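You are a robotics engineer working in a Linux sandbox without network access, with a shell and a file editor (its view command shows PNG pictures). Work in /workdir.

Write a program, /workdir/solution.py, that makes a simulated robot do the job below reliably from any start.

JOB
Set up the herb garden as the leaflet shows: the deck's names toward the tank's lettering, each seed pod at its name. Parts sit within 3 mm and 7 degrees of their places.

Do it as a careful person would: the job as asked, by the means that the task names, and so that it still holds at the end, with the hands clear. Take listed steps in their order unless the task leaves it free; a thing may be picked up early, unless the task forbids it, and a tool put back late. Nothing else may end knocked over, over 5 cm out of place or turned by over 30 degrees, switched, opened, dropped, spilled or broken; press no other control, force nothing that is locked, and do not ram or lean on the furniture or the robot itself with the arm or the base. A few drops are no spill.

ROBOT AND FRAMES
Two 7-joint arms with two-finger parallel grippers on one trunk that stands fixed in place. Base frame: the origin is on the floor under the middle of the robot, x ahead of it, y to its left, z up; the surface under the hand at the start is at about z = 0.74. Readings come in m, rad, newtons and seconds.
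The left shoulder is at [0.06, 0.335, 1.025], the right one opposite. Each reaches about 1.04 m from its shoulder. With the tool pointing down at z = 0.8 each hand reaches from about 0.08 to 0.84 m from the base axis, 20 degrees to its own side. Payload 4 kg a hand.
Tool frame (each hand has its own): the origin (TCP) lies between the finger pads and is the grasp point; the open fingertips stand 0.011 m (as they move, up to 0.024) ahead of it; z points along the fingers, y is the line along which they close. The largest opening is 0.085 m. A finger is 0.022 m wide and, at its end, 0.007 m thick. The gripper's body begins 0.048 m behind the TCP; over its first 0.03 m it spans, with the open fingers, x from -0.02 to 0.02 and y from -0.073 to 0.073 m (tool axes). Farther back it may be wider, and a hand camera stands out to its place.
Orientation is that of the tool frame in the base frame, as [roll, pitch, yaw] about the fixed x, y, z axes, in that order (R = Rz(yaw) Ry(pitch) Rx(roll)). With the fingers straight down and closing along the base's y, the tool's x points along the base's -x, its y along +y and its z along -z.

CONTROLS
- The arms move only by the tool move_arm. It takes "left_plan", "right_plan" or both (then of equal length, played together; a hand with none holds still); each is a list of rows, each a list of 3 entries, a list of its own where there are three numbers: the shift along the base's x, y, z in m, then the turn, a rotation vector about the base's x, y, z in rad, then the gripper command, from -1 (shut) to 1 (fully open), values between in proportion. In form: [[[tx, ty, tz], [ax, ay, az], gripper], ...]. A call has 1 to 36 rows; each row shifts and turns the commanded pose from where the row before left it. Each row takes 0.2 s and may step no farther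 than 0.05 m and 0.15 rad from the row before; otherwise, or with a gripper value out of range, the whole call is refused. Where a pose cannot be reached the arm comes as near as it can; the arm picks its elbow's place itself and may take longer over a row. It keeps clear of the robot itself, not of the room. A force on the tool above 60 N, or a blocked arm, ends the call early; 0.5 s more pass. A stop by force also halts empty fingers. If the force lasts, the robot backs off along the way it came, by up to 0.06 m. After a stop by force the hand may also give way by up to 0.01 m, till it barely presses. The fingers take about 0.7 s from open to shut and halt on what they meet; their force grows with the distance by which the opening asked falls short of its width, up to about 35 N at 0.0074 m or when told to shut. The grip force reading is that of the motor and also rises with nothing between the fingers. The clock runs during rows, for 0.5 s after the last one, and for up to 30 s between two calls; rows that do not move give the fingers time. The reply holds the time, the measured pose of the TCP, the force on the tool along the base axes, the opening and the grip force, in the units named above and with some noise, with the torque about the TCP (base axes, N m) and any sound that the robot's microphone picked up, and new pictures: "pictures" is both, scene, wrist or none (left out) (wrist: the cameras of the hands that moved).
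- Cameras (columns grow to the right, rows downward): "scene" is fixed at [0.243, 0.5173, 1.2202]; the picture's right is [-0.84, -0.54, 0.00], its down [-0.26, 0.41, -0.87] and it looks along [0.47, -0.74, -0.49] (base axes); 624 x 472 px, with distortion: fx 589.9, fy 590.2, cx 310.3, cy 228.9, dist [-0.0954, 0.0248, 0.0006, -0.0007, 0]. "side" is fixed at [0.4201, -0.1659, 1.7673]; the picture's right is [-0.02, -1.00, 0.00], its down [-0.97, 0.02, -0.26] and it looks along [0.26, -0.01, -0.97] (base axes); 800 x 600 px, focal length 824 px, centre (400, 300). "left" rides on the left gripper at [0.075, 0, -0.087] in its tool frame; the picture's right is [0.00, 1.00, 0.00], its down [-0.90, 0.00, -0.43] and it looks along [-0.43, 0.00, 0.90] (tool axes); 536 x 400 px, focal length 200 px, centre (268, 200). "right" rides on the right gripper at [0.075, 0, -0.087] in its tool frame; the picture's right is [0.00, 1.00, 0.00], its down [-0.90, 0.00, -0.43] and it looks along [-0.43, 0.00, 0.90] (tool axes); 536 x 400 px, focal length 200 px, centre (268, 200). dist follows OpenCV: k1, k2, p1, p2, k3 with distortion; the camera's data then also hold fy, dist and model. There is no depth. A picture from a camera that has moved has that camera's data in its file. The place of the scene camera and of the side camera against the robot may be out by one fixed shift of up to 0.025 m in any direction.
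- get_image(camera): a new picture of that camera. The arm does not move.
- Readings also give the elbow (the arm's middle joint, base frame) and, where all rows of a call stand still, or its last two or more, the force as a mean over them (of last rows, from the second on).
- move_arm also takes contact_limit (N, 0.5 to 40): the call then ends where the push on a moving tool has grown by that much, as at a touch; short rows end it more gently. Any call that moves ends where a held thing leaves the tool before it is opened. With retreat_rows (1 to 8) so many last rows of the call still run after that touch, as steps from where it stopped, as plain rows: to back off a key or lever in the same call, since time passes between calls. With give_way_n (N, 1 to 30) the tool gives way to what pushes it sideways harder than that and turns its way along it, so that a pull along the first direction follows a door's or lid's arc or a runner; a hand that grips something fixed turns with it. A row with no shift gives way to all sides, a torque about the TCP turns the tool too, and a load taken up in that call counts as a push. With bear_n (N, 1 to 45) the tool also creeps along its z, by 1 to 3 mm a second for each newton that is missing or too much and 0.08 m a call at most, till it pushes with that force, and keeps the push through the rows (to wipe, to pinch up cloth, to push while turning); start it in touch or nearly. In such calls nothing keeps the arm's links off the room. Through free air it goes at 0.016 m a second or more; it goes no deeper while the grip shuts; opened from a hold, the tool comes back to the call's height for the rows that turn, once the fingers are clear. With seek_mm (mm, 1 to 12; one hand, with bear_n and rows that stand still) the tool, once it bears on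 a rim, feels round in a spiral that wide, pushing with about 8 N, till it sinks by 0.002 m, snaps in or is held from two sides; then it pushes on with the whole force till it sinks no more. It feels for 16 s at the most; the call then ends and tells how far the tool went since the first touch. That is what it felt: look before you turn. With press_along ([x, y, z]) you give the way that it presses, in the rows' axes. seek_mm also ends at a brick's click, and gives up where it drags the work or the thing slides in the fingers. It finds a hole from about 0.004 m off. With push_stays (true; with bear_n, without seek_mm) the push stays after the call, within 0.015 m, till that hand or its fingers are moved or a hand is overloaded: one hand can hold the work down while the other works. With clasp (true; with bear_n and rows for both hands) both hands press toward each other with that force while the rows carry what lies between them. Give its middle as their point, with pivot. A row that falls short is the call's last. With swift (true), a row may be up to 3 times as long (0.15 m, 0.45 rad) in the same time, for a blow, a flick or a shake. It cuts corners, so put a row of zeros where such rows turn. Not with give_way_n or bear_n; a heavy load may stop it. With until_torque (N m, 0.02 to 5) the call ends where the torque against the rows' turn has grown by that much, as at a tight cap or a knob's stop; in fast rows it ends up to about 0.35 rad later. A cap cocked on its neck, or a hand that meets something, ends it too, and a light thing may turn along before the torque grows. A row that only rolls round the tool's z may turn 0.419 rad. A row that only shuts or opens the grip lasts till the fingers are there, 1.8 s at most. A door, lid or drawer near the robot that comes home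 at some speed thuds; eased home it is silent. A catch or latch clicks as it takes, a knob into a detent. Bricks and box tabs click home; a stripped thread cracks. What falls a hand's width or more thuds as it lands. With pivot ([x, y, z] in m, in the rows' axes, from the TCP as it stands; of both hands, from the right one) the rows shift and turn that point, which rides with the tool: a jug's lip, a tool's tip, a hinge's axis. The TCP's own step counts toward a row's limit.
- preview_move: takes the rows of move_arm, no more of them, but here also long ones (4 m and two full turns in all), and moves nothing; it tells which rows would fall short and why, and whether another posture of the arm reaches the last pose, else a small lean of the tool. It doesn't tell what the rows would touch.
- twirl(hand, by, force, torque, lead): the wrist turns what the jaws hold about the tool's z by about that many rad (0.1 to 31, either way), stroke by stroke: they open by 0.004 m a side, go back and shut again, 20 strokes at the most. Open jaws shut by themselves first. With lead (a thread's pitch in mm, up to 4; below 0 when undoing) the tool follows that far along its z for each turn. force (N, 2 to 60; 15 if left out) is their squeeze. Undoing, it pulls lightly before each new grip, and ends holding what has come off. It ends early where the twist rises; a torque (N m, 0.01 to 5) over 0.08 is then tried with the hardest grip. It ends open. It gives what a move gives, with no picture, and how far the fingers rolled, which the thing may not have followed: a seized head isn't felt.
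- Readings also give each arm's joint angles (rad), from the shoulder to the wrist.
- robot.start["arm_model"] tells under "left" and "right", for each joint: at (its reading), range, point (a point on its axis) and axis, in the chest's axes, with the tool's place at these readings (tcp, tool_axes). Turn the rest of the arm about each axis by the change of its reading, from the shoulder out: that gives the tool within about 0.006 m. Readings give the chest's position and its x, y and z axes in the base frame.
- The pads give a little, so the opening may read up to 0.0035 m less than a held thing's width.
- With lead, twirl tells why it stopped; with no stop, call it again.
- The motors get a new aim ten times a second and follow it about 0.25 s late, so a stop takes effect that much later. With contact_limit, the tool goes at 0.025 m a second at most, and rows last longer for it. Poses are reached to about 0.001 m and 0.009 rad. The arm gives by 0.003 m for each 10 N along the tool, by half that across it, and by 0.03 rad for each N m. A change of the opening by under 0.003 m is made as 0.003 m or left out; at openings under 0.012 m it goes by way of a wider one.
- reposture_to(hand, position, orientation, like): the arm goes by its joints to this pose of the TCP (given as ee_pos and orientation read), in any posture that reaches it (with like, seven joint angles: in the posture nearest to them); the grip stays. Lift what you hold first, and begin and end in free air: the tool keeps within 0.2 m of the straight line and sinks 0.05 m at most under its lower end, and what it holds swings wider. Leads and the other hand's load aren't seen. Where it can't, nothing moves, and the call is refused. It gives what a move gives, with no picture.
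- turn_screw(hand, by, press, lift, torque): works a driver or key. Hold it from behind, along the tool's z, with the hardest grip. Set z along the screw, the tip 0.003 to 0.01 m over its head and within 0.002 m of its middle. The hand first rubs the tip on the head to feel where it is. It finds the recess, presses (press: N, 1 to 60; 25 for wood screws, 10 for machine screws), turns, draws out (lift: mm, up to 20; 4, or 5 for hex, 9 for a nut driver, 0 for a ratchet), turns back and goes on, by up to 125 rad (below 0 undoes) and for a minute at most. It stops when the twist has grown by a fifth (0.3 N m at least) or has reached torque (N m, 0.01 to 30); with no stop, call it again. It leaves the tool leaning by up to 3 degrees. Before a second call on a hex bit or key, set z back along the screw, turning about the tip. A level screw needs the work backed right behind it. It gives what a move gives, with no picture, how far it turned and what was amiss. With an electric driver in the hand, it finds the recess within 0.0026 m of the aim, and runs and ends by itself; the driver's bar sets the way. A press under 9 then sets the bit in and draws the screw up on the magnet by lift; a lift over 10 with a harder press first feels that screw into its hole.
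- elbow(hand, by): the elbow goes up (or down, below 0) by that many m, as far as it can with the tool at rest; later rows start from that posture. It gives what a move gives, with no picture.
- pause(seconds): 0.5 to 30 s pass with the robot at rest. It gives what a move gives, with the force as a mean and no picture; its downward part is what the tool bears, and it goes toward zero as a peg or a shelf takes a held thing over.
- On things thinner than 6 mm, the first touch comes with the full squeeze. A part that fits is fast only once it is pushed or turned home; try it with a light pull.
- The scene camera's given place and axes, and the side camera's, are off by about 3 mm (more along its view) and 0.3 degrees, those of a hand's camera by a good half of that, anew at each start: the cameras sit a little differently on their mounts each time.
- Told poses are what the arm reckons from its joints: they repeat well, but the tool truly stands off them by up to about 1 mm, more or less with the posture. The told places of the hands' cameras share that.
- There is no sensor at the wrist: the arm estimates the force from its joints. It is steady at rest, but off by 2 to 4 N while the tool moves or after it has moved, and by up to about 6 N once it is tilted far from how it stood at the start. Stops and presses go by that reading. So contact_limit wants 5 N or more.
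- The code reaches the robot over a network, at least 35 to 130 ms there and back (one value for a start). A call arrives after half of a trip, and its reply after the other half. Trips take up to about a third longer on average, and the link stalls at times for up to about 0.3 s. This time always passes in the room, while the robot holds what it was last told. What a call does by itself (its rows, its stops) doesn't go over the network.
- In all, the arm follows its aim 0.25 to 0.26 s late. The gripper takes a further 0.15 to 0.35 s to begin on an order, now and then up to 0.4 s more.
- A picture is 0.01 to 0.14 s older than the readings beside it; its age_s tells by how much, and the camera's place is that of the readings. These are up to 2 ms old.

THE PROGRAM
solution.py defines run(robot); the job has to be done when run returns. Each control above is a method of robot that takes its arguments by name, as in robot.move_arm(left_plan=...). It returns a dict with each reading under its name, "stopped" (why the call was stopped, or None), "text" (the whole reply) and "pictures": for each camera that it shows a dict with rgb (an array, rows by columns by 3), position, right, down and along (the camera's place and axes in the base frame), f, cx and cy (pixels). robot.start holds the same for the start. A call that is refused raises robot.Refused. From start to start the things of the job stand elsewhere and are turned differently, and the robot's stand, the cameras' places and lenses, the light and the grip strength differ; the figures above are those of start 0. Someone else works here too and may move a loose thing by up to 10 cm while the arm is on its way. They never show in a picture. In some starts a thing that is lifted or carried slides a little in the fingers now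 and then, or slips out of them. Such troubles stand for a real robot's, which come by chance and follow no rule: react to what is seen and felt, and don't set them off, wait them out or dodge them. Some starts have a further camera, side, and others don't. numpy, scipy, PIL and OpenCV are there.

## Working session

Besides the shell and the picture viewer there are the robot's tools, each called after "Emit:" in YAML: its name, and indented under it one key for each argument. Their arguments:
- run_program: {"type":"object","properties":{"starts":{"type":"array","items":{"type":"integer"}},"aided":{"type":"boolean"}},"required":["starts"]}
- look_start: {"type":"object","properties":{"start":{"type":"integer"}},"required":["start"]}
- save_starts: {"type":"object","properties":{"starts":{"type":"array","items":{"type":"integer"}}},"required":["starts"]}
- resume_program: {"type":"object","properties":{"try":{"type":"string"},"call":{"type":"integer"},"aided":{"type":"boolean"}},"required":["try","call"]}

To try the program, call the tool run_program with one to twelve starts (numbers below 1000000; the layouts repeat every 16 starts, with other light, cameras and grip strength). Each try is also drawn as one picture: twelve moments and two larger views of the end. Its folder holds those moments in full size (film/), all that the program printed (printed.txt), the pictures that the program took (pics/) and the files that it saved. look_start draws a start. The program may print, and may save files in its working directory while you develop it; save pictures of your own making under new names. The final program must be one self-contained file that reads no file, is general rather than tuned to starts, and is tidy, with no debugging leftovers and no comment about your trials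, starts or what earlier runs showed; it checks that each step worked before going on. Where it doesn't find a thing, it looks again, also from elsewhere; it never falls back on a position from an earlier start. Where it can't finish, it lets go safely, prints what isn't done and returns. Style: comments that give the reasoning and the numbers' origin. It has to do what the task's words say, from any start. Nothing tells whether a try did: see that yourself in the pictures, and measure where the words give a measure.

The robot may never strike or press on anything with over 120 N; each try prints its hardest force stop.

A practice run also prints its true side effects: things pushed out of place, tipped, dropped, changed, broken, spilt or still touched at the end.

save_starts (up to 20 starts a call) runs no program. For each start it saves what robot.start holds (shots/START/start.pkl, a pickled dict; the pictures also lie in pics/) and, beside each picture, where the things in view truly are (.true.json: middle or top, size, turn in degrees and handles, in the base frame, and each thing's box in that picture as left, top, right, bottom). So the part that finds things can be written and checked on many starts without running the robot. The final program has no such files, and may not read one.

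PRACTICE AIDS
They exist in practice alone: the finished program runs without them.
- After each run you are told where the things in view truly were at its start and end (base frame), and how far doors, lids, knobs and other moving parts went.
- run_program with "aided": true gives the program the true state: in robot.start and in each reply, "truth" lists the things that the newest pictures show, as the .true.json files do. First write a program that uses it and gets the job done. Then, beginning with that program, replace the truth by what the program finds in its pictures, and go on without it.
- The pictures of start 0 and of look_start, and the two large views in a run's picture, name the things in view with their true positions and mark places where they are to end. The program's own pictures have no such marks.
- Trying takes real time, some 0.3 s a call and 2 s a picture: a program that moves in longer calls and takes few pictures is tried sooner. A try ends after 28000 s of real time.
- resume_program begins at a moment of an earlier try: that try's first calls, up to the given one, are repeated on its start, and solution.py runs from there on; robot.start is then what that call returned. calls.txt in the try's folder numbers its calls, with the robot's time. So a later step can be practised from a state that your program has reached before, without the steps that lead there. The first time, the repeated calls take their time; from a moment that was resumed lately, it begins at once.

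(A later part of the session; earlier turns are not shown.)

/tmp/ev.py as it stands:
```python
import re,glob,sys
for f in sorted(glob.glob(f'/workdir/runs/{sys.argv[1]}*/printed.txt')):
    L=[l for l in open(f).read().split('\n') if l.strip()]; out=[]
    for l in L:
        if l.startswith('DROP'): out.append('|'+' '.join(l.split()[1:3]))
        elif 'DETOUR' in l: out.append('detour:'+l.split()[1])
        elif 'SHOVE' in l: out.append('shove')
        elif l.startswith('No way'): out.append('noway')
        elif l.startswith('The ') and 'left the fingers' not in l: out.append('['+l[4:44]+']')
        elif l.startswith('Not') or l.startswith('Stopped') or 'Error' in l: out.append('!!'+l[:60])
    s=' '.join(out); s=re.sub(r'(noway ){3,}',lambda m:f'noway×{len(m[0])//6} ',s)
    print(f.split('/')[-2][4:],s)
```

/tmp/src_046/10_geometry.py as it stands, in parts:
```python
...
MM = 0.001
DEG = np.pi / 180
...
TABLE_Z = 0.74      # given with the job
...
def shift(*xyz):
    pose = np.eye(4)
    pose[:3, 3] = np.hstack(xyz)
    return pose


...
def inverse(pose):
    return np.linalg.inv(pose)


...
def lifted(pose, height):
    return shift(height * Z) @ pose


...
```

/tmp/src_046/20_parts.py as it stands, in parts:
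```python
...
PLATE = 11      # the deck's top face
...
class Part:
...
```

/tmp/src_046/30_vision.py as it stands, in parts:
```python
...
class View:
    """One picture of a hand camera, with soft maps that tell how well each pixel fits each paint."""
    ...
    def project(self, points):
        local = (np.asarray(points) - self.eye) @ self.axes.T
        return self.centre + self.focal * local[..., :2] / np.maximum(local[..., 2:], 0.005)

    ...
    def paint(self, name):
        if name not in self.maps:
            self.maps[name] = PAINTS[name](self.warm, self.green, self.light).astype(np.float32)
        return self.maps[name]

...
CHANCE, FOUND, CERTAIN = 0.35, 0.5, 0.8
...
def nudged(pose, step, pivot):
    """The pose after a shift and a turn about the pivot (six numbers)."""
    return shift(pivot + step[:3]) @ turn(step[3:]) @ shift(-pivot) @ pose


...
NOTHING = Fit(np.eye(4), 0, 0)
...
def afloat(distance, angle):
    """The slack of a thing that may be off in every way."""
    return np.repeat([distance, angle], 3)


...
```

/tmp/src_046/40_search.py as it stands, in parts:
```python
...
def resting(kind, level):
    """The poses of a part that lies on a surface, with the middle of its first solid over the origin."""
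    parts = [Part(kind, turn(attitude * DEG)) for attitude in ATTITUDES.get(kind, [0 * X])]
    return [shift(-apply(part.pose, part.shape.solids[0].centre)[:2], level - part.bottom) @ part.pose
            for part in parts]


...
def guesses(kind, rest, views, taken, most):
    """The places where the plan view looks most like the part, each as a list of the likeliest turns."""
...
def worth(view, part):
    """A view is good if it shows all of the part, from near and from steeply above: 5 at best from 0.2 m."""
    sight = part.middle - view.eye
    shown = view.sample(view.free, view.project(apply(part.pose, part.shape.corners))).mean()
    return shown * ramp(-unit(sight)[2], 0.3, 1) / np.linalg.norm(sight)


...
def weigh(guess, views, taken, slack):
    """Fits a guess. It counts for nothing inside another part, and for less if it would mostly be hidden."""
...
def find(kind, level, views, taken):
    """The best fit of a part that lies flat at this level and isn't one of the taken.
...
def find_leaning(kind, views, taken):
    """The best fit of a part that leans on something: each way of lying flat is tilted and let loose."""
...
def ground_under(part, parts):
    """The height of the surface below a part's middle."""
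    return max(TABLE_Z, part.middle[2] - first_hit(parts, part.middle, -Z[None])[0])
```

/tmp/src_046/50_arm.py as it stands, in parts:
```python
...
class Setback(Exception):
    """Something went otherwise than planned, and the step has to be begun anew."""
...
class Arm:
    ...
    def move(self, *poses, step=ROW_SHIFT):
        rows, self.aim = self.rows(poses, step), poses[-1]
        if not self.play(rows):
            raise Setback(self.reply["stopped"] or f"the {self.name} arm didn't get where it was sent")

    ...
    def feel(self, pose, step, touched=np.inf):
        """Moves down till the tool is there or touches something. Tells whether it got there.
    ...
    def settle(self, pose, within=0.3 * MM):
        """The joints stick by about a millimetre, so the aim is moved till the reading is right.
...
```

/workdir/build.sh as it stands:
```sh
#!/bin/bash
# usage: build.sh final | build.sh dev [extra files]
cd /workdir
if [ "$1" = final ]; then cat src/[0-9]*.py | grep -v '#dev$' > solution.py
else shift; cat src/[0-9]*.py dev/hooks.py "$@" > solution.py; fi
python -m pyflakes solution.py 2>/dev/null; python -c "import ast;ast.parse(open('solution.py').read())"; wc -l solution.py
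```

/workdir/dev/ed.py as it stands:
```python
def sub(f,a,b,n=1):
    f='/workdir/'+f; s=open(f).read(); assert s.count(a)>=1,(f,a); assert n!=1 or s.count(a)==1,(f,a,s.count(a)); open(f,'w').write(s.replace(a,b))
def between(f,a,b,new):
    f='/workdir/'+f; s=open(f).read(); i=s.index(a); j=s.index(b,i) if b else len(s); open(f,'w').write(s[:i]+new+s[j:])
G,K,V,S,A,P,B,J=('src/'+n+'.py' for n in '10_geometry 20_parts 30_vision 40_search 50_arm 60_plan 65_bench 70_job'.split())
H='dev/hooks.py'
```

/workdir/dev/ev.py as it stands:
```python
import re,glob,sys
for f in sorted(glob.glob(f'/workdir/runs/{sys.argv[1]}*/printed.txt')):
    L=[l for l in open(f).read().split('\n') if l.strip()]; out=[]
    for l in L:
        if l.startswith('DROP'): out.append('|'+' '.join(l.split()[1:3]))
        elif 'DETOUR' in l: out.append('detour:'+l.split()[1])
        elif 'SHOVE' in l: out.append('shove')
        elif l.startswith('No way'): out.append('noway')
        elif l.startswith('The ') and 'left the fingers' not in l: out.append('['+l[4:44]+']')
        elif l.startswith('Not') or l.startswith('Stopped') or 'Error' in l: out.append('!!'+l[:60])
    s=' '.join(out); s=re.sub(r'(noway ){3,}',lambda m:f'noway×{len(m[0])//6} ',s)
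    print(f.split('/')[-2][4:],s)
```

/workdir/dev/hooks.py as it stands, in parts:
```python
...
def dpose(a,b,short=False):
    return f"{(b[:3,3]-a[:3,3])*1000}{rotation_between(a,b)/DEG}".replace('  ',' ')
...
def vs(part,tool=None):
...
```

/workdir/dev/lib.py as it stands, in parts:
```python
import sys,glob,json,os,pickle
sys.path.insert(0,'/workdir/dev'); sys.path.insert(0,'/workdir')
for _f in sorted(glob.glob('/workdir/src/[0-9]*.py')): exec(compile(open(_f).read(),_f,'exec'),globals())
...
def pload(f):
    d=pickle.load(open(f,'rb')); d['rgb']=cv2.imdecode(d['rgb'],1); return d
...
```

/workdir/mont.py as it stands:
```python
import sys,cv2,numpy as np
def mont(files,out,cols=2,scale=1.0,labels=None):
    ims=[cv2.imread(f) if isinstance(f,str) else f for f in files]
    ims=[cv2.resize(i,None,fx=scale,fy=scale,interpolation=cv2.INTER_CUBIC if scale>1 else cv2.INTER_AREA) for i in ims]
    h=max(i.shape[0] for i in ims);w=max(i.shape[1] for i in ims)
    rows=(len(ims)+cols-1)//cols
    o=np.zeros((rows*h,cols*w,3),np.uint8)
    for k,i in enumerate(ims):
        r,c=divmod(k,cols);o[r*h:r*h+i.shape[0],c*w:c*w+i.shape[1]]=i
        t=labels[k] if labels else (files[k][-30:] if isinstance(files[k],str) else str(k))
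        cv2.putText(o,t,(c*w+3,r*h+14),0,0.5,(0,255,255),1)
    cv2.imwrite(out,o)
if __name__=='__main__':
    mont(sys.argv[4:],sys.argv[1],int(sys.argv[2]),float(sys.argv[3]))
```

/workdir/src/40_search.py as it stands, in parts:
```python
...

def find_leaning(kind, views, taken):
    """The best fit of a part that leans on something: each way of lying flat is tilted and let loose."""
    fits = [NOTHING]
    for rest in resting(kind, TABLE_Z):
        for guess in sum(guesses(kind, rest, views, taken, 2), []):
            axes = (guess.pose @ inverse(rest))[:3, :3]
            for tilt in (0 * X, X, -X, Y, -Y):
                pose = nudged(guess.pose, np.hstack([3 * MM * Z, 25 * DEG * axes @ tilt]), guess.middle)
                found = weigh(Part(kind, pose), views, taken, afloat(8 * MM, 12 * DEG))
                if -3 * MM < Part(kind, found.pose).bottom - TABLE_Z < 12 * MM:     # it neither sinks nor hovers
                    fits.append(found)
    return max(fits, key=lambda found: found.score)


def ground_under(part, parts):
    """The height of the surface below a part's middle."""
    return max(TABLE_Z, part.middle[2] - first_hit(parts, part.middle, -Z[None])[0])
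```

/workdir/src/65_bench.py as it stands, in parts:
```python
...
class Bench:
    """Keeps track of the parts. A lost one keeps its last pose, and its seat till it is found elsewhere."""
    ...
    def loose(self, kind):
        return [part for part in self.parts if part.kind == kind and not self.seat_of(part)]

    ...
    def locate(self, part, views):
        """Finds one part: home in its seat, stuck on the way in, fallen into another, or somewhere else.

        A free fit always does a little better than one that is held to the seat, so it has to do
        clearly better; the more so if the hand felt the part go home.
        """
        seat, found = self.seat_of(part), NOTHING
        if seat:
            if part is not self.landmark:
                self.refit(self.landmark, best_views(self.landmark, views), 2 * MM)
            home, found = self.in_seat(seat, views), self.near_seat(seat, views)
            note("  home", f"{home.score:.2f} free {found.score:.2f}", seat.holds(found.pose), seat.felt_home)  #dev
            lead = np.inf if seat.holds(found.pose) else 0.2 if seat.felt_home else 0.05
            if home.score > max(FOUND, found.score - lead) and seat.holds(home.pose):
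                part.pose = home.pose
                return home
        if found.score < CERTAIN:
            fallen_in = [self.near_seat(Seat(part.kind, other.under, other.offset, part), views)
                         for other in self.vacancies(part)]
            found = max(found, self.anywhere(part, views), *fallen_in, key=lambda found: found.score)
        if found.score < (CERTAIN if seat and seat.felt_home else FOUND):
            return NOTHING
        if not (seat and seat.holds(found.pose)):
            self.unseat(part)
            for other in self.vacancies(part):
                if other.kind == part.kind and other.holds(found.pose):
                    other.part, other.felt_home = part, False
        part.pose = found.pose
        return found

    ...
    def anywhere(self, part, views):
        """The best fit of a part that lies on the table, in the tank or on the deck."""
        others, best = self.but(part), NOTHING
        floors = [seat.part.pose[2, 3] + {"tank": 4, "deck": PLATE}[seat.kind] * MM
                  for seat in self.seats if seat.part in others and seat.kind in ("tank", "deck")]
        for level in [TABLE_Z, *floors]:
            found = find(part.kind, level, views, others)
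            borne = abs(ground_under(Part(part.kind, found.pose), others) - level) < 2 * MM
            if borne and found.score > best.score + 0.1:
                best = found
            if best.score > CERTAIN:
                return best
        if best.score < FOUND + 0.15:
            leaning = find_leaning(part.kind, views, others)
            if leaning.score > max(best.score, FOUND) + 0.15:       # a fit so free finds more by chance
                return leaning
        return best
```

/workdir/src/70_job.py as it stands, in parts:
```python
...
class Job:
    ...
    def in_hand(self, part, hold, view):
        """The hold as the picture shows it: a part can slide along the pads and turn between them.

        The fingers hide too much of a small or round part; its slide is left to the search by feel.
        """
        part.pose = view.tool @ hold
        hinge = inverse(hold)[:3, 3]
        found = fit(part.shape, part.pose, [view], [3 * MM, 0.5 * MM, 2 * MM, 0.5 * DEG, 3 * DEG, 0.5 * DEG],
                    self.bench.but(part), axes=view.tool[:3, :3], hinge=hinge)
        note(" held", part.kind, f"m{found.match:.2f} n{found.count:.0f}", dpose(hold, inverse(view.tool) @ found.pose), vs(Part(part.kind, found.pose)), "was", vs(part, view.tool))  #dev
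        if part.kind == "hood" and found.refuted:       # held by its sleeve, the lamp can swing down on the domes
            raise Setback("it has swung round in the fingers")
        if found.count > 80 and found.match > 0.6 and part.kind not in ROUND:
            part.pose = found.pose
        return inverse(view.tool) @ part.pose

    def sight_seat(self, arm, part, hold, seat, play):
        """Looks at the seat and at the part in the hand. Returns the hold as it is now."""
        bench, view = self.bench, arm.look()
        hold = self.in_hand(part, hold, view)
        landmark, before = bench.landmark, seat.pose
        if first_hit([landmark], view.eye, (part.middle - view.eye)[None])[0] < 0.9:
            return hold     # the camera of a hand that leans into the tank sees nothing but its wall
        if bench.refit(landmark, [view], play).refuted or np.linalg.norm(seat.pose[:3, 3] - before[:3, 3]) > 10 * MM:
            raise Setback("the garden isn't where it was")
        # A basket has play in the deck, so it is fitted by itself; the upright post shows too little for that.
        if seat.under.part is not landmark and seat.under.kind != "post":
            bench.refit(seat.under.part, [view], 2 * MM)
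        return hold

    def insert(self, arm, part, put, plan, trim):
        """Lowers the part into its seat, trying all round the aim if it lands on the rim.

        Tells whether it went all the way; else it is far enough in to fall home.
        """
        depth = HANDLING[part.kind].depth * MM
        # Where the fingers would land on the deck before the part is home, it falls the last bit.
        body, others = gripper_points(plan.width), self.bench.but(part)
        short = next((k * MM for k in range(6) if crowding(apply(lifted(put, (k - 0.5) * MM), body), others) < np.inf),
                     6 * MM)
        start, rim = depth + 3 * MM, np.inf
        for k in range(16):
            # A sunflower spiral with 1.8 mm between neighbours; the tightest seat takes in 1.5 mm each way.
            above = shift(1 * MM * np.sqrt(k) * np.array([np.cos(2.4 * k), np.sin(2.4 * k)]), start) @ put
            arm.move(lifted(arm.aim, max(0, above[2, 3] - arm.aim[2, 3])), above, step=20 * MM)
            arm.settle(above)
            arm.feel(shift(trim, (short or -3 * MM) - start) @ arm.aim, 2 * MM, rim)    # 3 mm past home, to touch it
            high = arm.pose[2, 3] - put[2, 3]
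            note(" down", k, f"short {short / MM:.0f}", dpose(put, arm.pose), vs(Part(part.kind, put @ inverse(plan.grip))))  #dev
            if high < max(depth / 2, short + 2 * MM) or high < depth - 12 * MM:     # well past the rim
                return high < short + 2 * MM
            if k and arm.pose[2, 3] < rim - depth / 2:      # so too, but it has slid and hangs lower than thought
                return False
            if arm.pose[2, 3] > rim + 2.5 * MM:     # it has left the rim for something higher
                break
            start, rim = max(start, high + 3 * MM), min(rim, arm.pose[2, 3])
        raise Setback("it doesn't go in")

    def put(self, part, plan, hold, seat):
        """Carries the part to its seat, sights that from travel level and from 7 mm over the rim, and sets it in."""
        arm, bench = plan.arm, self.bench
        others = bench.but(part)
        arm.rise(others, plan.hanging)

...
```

View /tmp/m.png

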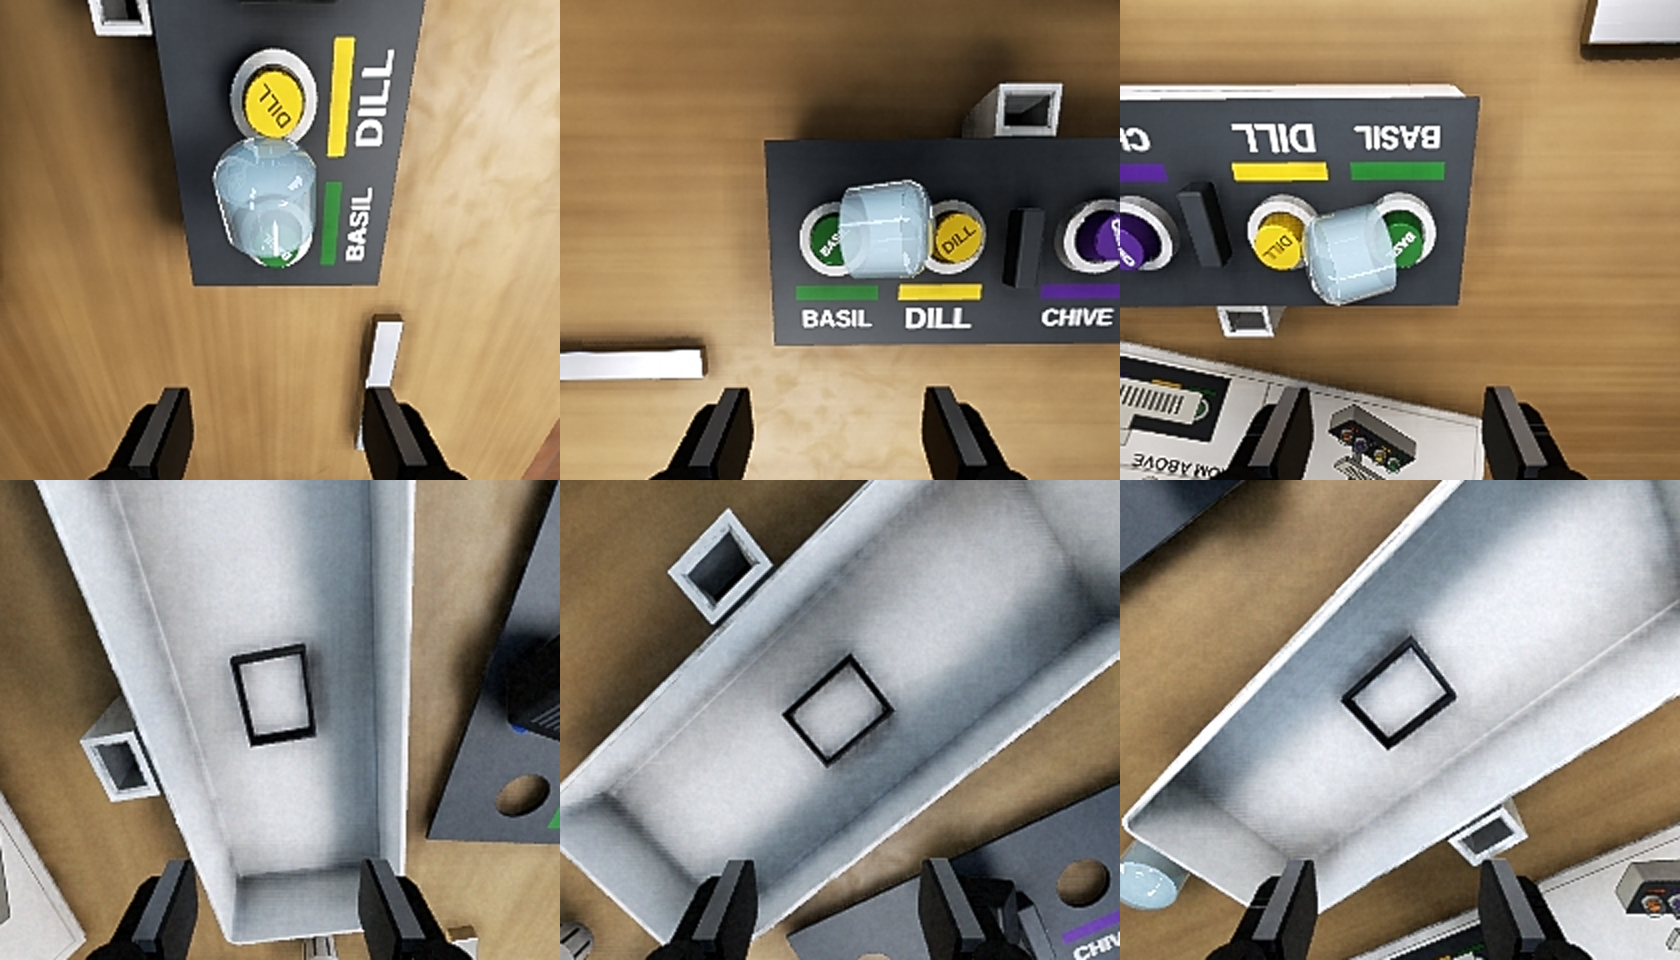

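```bash
cd /workdir && grep -h -o 'held pump m[0-9.]* n[0-9]*.*' runs/03[6-9]*/printed.txt runs/04*/printed.txt | awk '{s=($0~/SLIDE/)?"SLIDE":""; print $3,$4,s}' | sort | head -24 | tr '\n' ';'; python3 - <<'E'
import sys; sys.path.insert(0,'/workdir/dev')
from ed import *
sub(J,'(part.middle - view.eye)[None])[0] < 0.9:','(part.pose[:3, 3] - view.eye)[None])[0] < 0.9:')
between(J,'        start, rim = depth + 3 * MM, np.inf\n','        raise Setback("it doesn\'t go in")','''        # A sunflower spiral with 1.8 mm between neighbours; the tightest seat takes in 1.5 mm each way.
        spots = [1 * MM * np.sqrt(k) * np.array([np.cos(2.4 * k), np.sin(2.4 * k)]) for k in range(16)]
        start, touches = depth + 3 * MM, {}     # by height above home, the spot at which it touched
        while spots:
            spot, rim = spots.pop(0), min(touches, default=np.inf)
            above = shift(spot, start) @ put
            arm.move(lifted(arm.aim, max(0, above[2, 3] - arm.aim[2, 3])), above, step=20 * MM)
            arm.settle(above)
            arm.feel(shift(trim, (short or -3 * MM) - start) @ arm.aim, 2 * MM, put[2, 3] + rim)     # 3 mm past home
            high = arm.pose[2, 3] - put[2, 3]
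            note(" down", len(touches), f"short {short / MM:.0f}", dpose(put, arm.pose), vs(Part(part.kind, put @ inverse(plan.grip))))  #dev
            if high < max(depth / 2, short + 2 * MM) or high < depth - 12 * MM:     # well past the rim
                return high < short + 2 * MM
            # A part that has slid in the fingers is home too early. That shows in a higher touch, on the rim.
            if high < max(touches, default=0) - depth / 2:
                return False
            if high > rim + 2.5 * MM:
                spots = [touches[rim]] if abs(high - rim - depth) < 2.5 * MM else []
            touches[high] = spot
            start = max(start, min(touches) + 13 * MM)      # enough to come out of a shallow seat
''')
between(S,'def find_leaning(kind, views, taken):','def ground_under','''def find_leaning(kind, level, views, taken):
    """The best fit of a part that leans on something: each way of lying flat is tilted and let loose."""
    fits = [NOTHING]
    for rest in resting(kind, level):
        for guess in sum(guesses(kind, rest, views, taken, 2), []):
            axes = (guess.pose @ inverse(rest))[:3, :3]
            for tilt in (0 * X, X, -X, Y, -Y) if ground_under(guess, taken) > level - 2 * MM else ():
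                pose = nudged(guess.pose, np.hstack([3 * MM * Z, 25 * DEG * axes @ tilt]), guess.middle)
                found = weigh(Part(kind, pose), views, taken, afloat(8 * MM, 12 * DEG))
                # It neither sinks nor hovers, though an end may dip into one of the deck's holes.
                if max(TABLE_Z, level - 5 * MM) - 3 * MM < Part(kind, found.pose).bottom < level + 12 * MM:
                    fits.append(found)
    return max(fits, key=lambda found: found.score)


''')
between(B,'        floors = [seat.part.pose[2, 3]','            found = find(part.kind, level','''        floors = [TABLE_Z] + [other.pose[2, 3] + {"tank": 4, "deck": PLATE}[other.kind] * MM
                              for other in others if other.kind in ("tank", "deck")]
        for level in floors:
''')
sub(B,'''            leaning = find_leaning(part.kind, views, others)
''','''            leaning = max((find_leaning(part.kind, level, views, others) for level in floors),
                          key=lambda found: found.score)
''')
E
cat > /tmp/d4.py <<'E'
import sys,time; sys.path.insert(0,'/workdir/dev')
from lib import *
def note(*a): print(*a)
def case(run,ks,kind):
    ds=[pload(f'/workdir/runs/{run}/v{k:03d}.pkl') for k in ks]
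    views=[View(d,d['gap'],d['mount'],d['gains']) for d in ds]
    b=Bench(); b.parts=[Part(k,p) for k,p in ds[-1]['parts']]; b.lost=[]
    for k,p in ds[-1]['lost']:
        if k!=kind: b.parts.append(Part(k,p))
    part=Part(kind,np.eye(4)); t=time.time()
    f=b.anywhere(part,views); P=Part(kind,f.pose)
    T=[t for d in ds for t in d['truth'] if kind in t['name']]
    tr=min(T,key=lambda t:np.linalg.norm(P.middle-t['centre'])) if T else None
    print(run,ks,f'{f.score:.2f}',P.middle,'tilt',round(np.degrees(np.arccos(np.clip(f.pose[2,2],-1,1)))),tr and (tr['centre'],tr['tilt']),f'{time.time()-t:.0f}s',flush=True)
if __name__=='__main__':
    case('048_start617',[77,78,79],'dome'); case('048_start617',[80,81,82],'dome'); case('048_start617',range(83,91),'dome')
    case('048_start622',[16,17,18],'pump'); case('048_start622',range(22,30),'pump'); case('048_start622',range(30,38),'pump')
E
python3 /tmp/d4.py
```

```text
m0.16 n44 SLIDE;m0.23 n31 SLIDE;m0.38 n30 SLIDE;m0.40 n30 SLIDE;m0.43 n30 ;m0.50 n30 ;m0.52 n47 ;m0.52 n49 ;m0.53 n61 ;m0.54 n47 ;m0.54 n49 ;m0.55 n30 ;m0.55 n47 ;m0.56 n49 ;m0.56 n56 SLIDE;m0.57 n47 ;m0.57 n51 ;m0.57 n59 ;m0.58 n49 ;m0.58 n57 ;m0.59 n48 ;m0.60 n49 ;m0.62 n48 ;m0.62 n48 SLIDE;048_start617 [77, 78, 79] 0.82 [ 0.6936 -0.0665  0.8334] tilt 65 ([0.694, -0.063, 0.831], 67) 46s
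048_start617 [80, 81, 82] 0.76 [ 0.6935 -0.0666  0.8341] tilt 65 ([0.694, -0.063, 0.831], 67) 45s
048_start617 range(83, 91) 0.81 [ 0.6939 -0.0663  0.833 ] tilt 70 ([0.694, -0.063, 0.831], 67) 43s
048_start622 [16, 17, 18] 0.22 [ 0.5667 -0.1503  0.7793] tilt 0 ([0.571, -0.139, 0.77], 124) 77s
048_start622 range(22, 30) 0.40 [ 0.5734 -0.1367  0.766 ] tilt 90 ([0.571, -0.139, 0.77], 124) 48s
048_start622 range(30, 38) 0.16 [ 0.3888 -0.4494  0.7683] tilt 0 ([0.571, -0.139, 0.77], 124) 43s
```

```bash
cd /workdir && cat > /tmp/d5.py <<'E'
import sys; sys.path.insert(0,'/workdir/dev')
from lib import *
ims=[];maps=[]
for k in range(16,38):
    d=pload(f'/workdir/runs/048_start622/v{k:03d}.pkl'); v=View(d,d['gap'],d['mount'],d['gains'])
    p=Part('pump',shift(0.571,-0.139,0.75))
    w=worth(v,p)
    if w>2:
        c=v.project(p.middle).astype(int); print(k,round(w,1),c)
        sl=lambda im: cv2.resize(cv2.getRectSubPix(np.float32(im),(100,100),tuple(map(float,c))),None,fx=3,fy=3,interpolation=cv2.INTER_CUBIC)
        ims.append(np.clip(np.dstack([sl(v.rgb[:,:,i]) for i in (2,1,0)])*1.6,0,255)); maps.append(np.dstack([np.clip(sl(v.paint('black'))*255,0,255)]*3))
cv2.imwrite('/tmp/m.png',np.vstack([np.hstack(ims[:6]),np.hstack(maps[:6])]).astype(np.uint8))
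E
python3 /tmp/d5.py; sed -n '/def insert/,/doesn.t go in/p' src/70_job.py | head -40
```

```text
16 2.8 [414 144]
19 2.8 [419 143]
25 2.7 [348 116]
26 2.7 [176 114]
    def insert(self, arm, part, put, plan, trim):
        """Lowers the part into its seat, trying all round the aim if it lands on the rim.

        Tells whether it went all the way; else it is far enough in to fall home.
        """
        depth = HANDLING[part.kind].depth * MM
        # Where the fingers would land on the deck before the part is home, it falls the last bit.
        body, others = gripper_points(plan.width), self.bench.but(part)
        short = next((k * MM for k in range(6) if crowding(apply(lifted(put, (k - 0.5) * MM), body), others) < np.inf),
                     6 * MM)
        # A sunflower spiral with 1.8 mm between neighbours; the tightest seat takes in 1.5 mm each way.
        spots = [1 * MM * np.sqrt(k) * np.array([np.cos(2.4 * k), np.sin(2.4 * k)]) for k in range(16)]
        start, touches = depth + 3 * MM, {}     # by height above home, the spot at which it touched
        while spots:
            spot, rim = spots.pop(0), min(touches, default=np.inf)
            above = shift(spot, start) @ put
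            arm.move(lifted(arm.aim, max(0, above[2, 3] - arm.aim[2, 3])), above, step=20 * MM)
            arm.settle(above)
            arm.feel(shift(trim, (short or -3 * MM) - start) @ arm.aim, 2 * MM, put[2, 3] + rim)     # 3 mm past home
            high = arm.pose[2, 3] - put[2, 3]
            note(" down", len(touches), f"short {short / MM:.0f}", dpose(put, arm.pose), vs(Part(part.kind, put @ inverse(plan.grip))))  #dev
            if high < max(depth / 2, short + 2 * MM) or high < depth - 12 * MM:     # well past the rim
                return high < short + 2 * MM
            # A part that has slid in the fingers is home too early. That shows in a higher touch, on the rim.
            if high < max(touches, default=0) - depth / 2:
                return False
            if high > rim + 2.5 * MM:
                spots = [touches[rim]] if abs(high - rim - depth) < 2.5 * MM else []
            touches[high] = spot
            start = max(start, min(touches) + 13 * MM)      # enough to come out of a shallow seat
        raise Setback("it doesn't go in")
```

View /tmp/m.png

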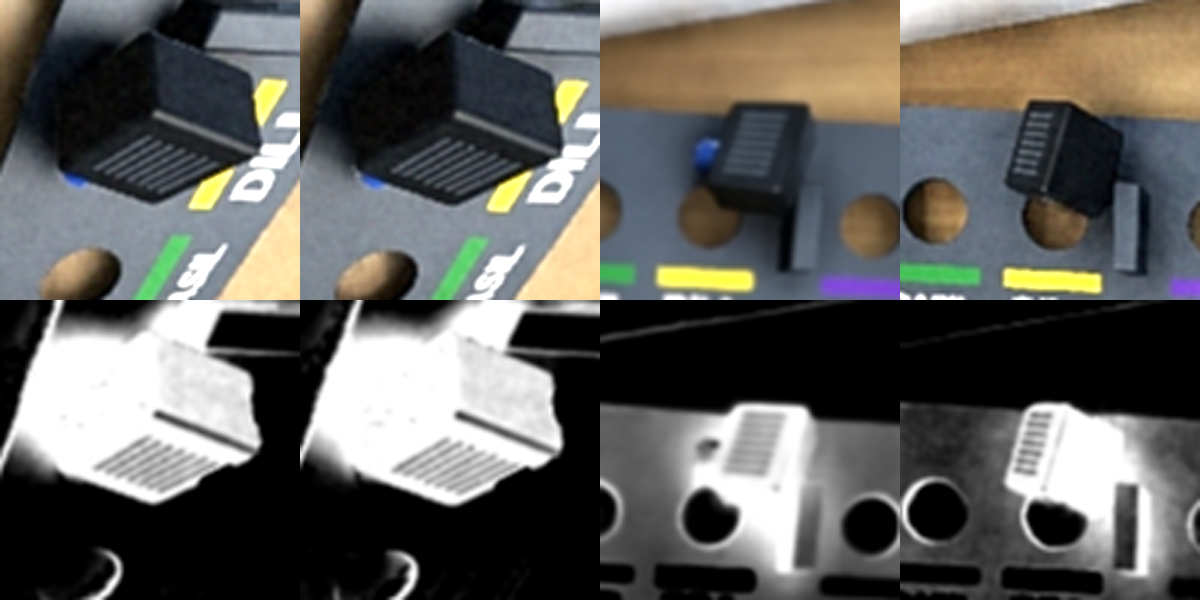

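```bash
cd /workdir && python3 - <<'E'
import sys; sys.path.insert(0,'/workdir/dev')
from ed import *
sub(B,'''        if found.score < (CERTAIN if seat and seat.felt_home else FOUND):
            return NOTHING
''','''        if found.score < (CERTAIN if seat and seat.felt_home else FOUND):
            if found.score > CHANCE and not seat:       # worth a closer look next time
                part.pose = found.pose
            return NOTHING
''')
sub(J,'''        if part.kind == "hood" and found.refuted:       # held by its sleeve, the lamp can swing down on the domes
''','''        if part.kind in ("pump", "hood") and found.refuted:     # heavy, and held off their middles
''')
E
./build.sh dev; grep -n -m3 'DROP' runs/048_start622/printed.txt; sed -n '48,62p' runs/048_start622/calls.txt; ls runs/048_start622/pics | sed -n '27,36p'
```

```text
1951 solution.py
26:DROP pump travel 3 7
48 117.9 s preview_move
49 122.5 s move_arm
50 124.2 s move_arm
51 127.7 s move_arm
52 128.6 s move_arm
53 129.4 s move_arm
54 130.2 s move_arm
55 131.1 s move_arm
56 132.0 s move_arm
57 132.9 s move_arm
58 134.6 s move_arm
59 136.2 s move_arm
60 138.5 s move_arm
61 139.3 s move_arm
62 140.7 s move_arm
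041_right.json
041_right.png
045_right.json
045_right.png
050_left.json
050_left.png
054_left.json
054_left.png
058_left.json
058_left.png
```

Emit:
resume_program:
  try: "048_start622"
  call: 65
  aided: true

```text
start 622: the program ran to its end; ended at 2164 s after 978 calls; force stops 0; side effects: none; picture: runs/049_start622/film.png
truly, at the start (base frame, m): garden tank middle [0.717, -0.129, 0.77], turned -80.0 degrees; water pump middle [0.529, 0.023, 0.763], turned -56.0 degrees; planting deck middle [0.542, -0.167, 0.754], turned -93.0 degrees; grow basket middle [0.604, 0.054, 0.759], turned -81.0 degrees; basil pod middle [0.458, -0.387, 0.764], turned -62.0 degrees; grow dome middle [0.615, -0.35, 0.758], turned -83.0 degrees; grow basket middle [0.598, 0.131, 0.759], turned -96.0 degrees; dill pod middle [0.441, -0.269, 0.764], turned -105.0 degrees; grow dome middle [0.597, -0.461, 0.758], turned -78.0 degrees; grow basket middle [0.667, 0.088, 0.759], turned -69.0 degrees; chive pod middle [0.519, -0.34, 0.764], turned -96.0 degrees; grow dome middle [0.723, -0.34, 0.758], turned -79.0 degrees; grow basket middle [0.754, 0.151, 0.759], turned -86.0 degrees; thyme pod middle [0.53, -0.42, 0.764], turned -91.0 degrees; grow dome middle [0.673, -0.459, 0.758], turned -92.0 degrees; lamp post middle [0.528, 0.147, 0.747], turned 15.0 degrees
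truly, at the end (base frame, m): garden tank middle [0.717, -0.129, 0.77], turned -80.0 degrees; water pump middle [0.704, -0.131, 0.767], turned -80.0 degrees; planting deck middle [0.703, -0.131, 0.807], turned -80.0 degrees; grow basket middle [0.725, -0.226, 0.795], turned -114.0 degrees; basil pod middle [0.693, -0.034, 0.804], turned -35.0 degrees; grow dome middle [0.716, -0.169, 0.822], turned -57.0 degrees; grow basket middle [0.716, -0.17, 0.795], turned -100.0 degrees; dill pod middle [0.702, -0.09, 0.804], turned -98.0 degrees; grow dome middle [0.726, -0.226, 0.822], turned -53.0 degrees; grow basket middle [0.702, -0.09, 0.795], turned -30.0 degrees; chive pod middle [0.716, -0.17, 0.804], turned -85.0 degrees; grow dome middle [0.693, -0.033, 0.822], turned -69.0 degrees; grow basket middle [0.693, -0.033, 0.795], turned -107.0 degrees; thyme pod middle [0.726, -0.227, 0.804], turned -65.0 degrees; grow dome middle [0.702, -0.09, 0.822], turned -52.0 degrees; lamp post middle [0.771, -0.12, 0.845], turned -80.0 degrees
ue True
 search hood m0.91 n513 seated [770.2 -119.4 901.0 | 2.4 -0.3 -79.6]
The garden is set up.
```

```bash
cd /workdir && python3 dev/ev.py 049; grep -v '^$\|TOUCH' runs/049_start622/printed.txt | grep 'pump\|No way\|SETBACK\|mount\| down' | head -50 | cut -c1-210
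```

```text
start622 noway×5 detour:pump [post: things aren't where they were.] [garden is set up.]
  (v000)  (v001)  (v002)  (v003)  (v004)  (v005)  (v006)  (v007)  (v008)  (v009)  (v010)mount right [-0.8 0.6 3.0 | -0.2 -0.0 -0.2] 0.95 3 <[0.3 0. 0.5] yaw -92.5/-93 tilt 0.0/0 z 0.74>
  (v011)  (v012)  (v013)mount left [0.2 0.7 1.8 | -0.1 -0.0 -0.1] 0.93 3 <[-0.5 -0.9 0.5] yaw -93.0/-93 tilt 0.0/0 z 0.74>
 search pump m0.00 n0  <[-571.  139. -747.5] yaw 0.0/-18 tilt 0.0/124 z 0.744>
  (v014)  (v015)  (v016) search pump m0.00 n0  <[-571.  139. -747.5] yaw 0.0/-18 tilt 0.0/124 z 0.744>
  (v017)  (v018)  (v019) search pump m0.00 n0  <[-571.  139. -747.5] yaw 0.0/-18 tilt 0.0/124 z 0.744>
  (v020)  (v021)  (v022)  (v023)  (v024)  (v025)  (v026)  (v027) search pump m0.00 n0  <[-571.  139. -747.5] yaw 0.0/-18 tilt 0.0/124 z 0.744>
  (v028)  (v029)  (v030)  (v031)  (v032)  (v033)  (v034)  (v035) search pump m0.00 n0  <[-571.  139. -747.5] yaw 0.0/-18 tilt 0.0/124 z 0.744>
No way was found to take the pump to its place.
  (v036)  (v037)  (v038) search pump m0.00 n0  <[-571.  139. -747.5] yaw 0.0/-18 tilt 0.0/124 z 0.744>
  (v039)  (v040)  (v041) search pump m0.00 n0  <[-571.  139. -747.5] yaw 0.0/-18 tilt 0.0/124 z 0.744>
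  (v042)  (v043)  (v044)  (v045)  (v046)  (v047)  (v048)  (v049) search pump m0.00 n0  <[-571.  139. -747.5] yaw 0.0/-18 tilt 0.0/124 z 0.744>
  (v050)  (v051)  (v052)  (v053)  (v054)  (v055)  (v056)  (v057) search pump m0.00 n0  <[-571.  139. -747.5] yaw 0.0/-18 tilt 0.0/124 z 0.744>
No way was found to take the pump to its place.
  (v058)  (v059)  (v060) search pump m0.00 n0  <[-571.  139. -747.5] yaw 0.0/-18 tilt 0.0/124 z 0.744>
  (v061)  (v062)  (v063) search pump m0.00 n0  <[-571.  139. -747.5] yaw 0.0/-18 tilt 0.0/124 z 0.744>
  (v064)  (v065)  (v066)  (v067)  (v068)  (v069)  (v070)  (v071) search pump m0.00 n0  <[-571.  139. -747.5] yaw 0.0/-18 tilt 0.0/124 z 0.744>
  (v072)  (v073)  (v074)  (v075)  (v076)  (v077)  (v078)  (v079) search pump m0.00 n0  <[-571.  139. -747.5] yaw 0.0/-18 tilt 0.0/124 z 0.744>
No way was found to take the pump to its place.
  (v080)  (v081)  (v082) search pump m0.00 n0  <[-571.  139. -747.5] yaw 0.0/-18 tilt 0.0/124 z 0.744>
  (v083)  (v084)  (v085) search pump m0.00 n0  <[-571.  139. -747.5] yaw 0.0/-18 tilt 0.0/124 z 0.744>
  (v086)  (v087)  (v088)  (v089)  (v090)  (v091)  (v092)  (v093) search pump m0.00 n0  <[-571.  139. -747.5] yaw 0.0/-18 tilt 0.0/124 z 0.744>
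  (v094)  (v095)  (v096)  (v097)  (v098)  (v099)  (v100)  (v101) search pump m0.00 n0  <[-571.  139. -747.5] yaw 0.0/-18 tilt 0.0/124 z 0.744>
No way was found to take the pump to its place.
  (v102)  (v103)  (v104) search pump m0.00 n0  <[-571.  139. -747.5] yaw 0.0/-18 tilt 0.0/124 z 0.744>
  (v105)  (v106)  (v107) search pump m0.00 n0  <[-571.  139. -747.5] yaw 0.0/-18 tilt 0.0/124 z 0.744>
  (v108)  (v109)  (v110)  (v111)  (v112)  (v113)  (v114)  (v115) search pump m0.00 n0  <[-571.  139. -747.5] yaw 0.0/-18 tilt 0.0/124 z 0.744>
  (v116)  (v117)  (v118)  (v119)  (v120)  (v121)  (v122)  (v123) search pump m0.00 n0  <[-571.  139. -747.5] yaw 0.0/-18 tilt 0.0/124 z 0.744>
No way was found to take the pump to its place.
  (v124)  (v125)  (v126) search pump m0.72 n60  <[-0.1 -0.4 1.4] yaw 162.3/-18 tilt 124.2/124 z 0.744>
== pump DETOUR left cost 2.6 az 252 lean 14 tw -50 st 0.678 -> az 90 lean -20 tw 115 st 0.505 1326.3
  (v127) refit pump m0.59 n50 [-0.3 -1.3 -0. ][-0. -0. -0.5] <[-0.3 -1.7 1.4] yaw 161.8/-18 tilt 124.2/124 z 0.744>
  (v128) refit pump m0.37 n42 [ 0.1 0.1 -0. ][-0. -0. -0.] <[-0.2 -1.6 1.4] yaw 161.8/-18 tilt 124.2/124 z 0.744>
  (v129)  (v130)  (v131) search pump m0.88 n67  <[-0.4 -0.7 -0. ] yaw -0.3/180 tilt 90.0/90 z 0.74>
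== pump  left cost 11.2 az 90 lean 52 tw 117 st 0.617 -> az 190 lean -38 tw -119 st 0.674 1375.0
  (v132) refit pump m0.96 n70 [-0.3 -0.2 0. ][-0. -0.  0.4] <[-0.5 -0.9 0. ] yaw 0.0/180 tilt 90.0/90 z 0.74>
  (v133) refit pump m0.59 n70 [ 0.2 1.6 -0. ][ 0.  0. -0.6] <[-0.5 0.8 0. ] yaw -0.6/180 tilt 90.0/90 z 0.74>
  (v134) held pump m0.58 n46 [-0.  0.2 -2.2][-0. -0.3 -0. ] <[-2.9 -1.6 0.7] yaw 100.3/-80 tilt 0.5/1 z 0.828> was <[-1.4 -1.5 -1. ] yaw 100.3/-80 tilt 0.3/1 z 0.828>
  (v135) held pump m0.75 n30 [-0.2 0.2 -0.7][-0.  0.7 -0. ] <[-1.5 -1.3 -0.2] yaw 99.6/-80 tilt 0.7/0 z 0.76> was <[-1.5 -1.4 -0.8] yaw 99.6/-80 tilt 0.2/0 z 0.76>
 down 0 short 0 [3.2 2. 7.1][-0.4 -0.3 -0.3] <[-4.7 -3.1 -8.8] yaw 99.8/-80 tilt 0.0/1 z 0.752>
 down 1 short 0 [-1.4 -0.3 -0.7][-0.  0.2 -0.2] <[ 0.3 -1.1 -0.8] yaw 99.8/-80 tilt 0.0/0 z 0.744>
  (v136) refit pump m0.93 n53 [-1. -0.7 -0. ][ 0. -0. -0.2] <[-0.6 -1.8 -0.5] yaw 99.6/-80 tilt 0.0/0 z 0.744>
 down 0 short 0 [ 0. -0.2 -0.1][-0.1 -0.1 -0. ] <[-0.3 -0.2 -0.8] yaw -79.6/-80 tilt 0.2/0 z 0.793>
 down 0 short 3 [ 0.3 -0.5 2. ][ 0.  0.3 -0. ] <[-0.9 -0.2 -2. ] yaw -49.5/-106 tilt 0.0/0 z 0.778>
 down 0 short 3 [-0.6 0.2 2.2][ 0.1 -0.2 0.1] <[ 0.8 -0.9 -1.5] yaw 84.9/-29 tilt 0.0/0 z 0.778>
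 down 0 short 3 [-0.1 -0.1 3.2][ 0.3 0.4 -0.3] <[ 0.7 -0.4 -2.8] yaw 85.5/-101 tilt 0.2/1 z 0.779>
 down 0 short 3 [-0.4 -0.3 2. ][ 0.1 -0.5 0.2] <[ 0.8 -0.3 -1.8] yaw 70.5/-115 tilt 0.0/1 z 0.778>
 down 0 short 3 [ 0.4 -0.2 2.4][0. 0.2 0.1] <[ 0.  0.4 -2. ] yaw 71.1/-36 tilt 0.3/0 z 0.782>
 down 0 short 3 [-0. -0.1 1.7][ 0.3 -0.1 0.1] <[ 0.2 0.1 -0.8] yaw 70.0/-95 tilt 0.1/1 z 0.781>
 down 0 short 3 [ 0.1 -0.3 2.4][ 0.2 -0.2 0.1] <[ 0.3 -0.4 -2.3] yaw 70.5/-85 tilt 0.1/0 z 0.782>
 down 0 short 3 [ 0.2 -0.7 2.9][-0.2 -0.3 -0. ] <[ 0.3 0.3 -2.9] yaw 70.5/-65 tilt 0.1/0 z 0.783>
```

```bash
cd /workdir && ./build.sh final && awk 'length>120{print FILENAME": "FNR}' solution.py; python3 /tmp/unused.py; grep -n 'note(\|DEV\|#dev\|truth\|open(' solution.py; cp solution.py final_050.py
```

```text
1881 solution.py
unused def run
```

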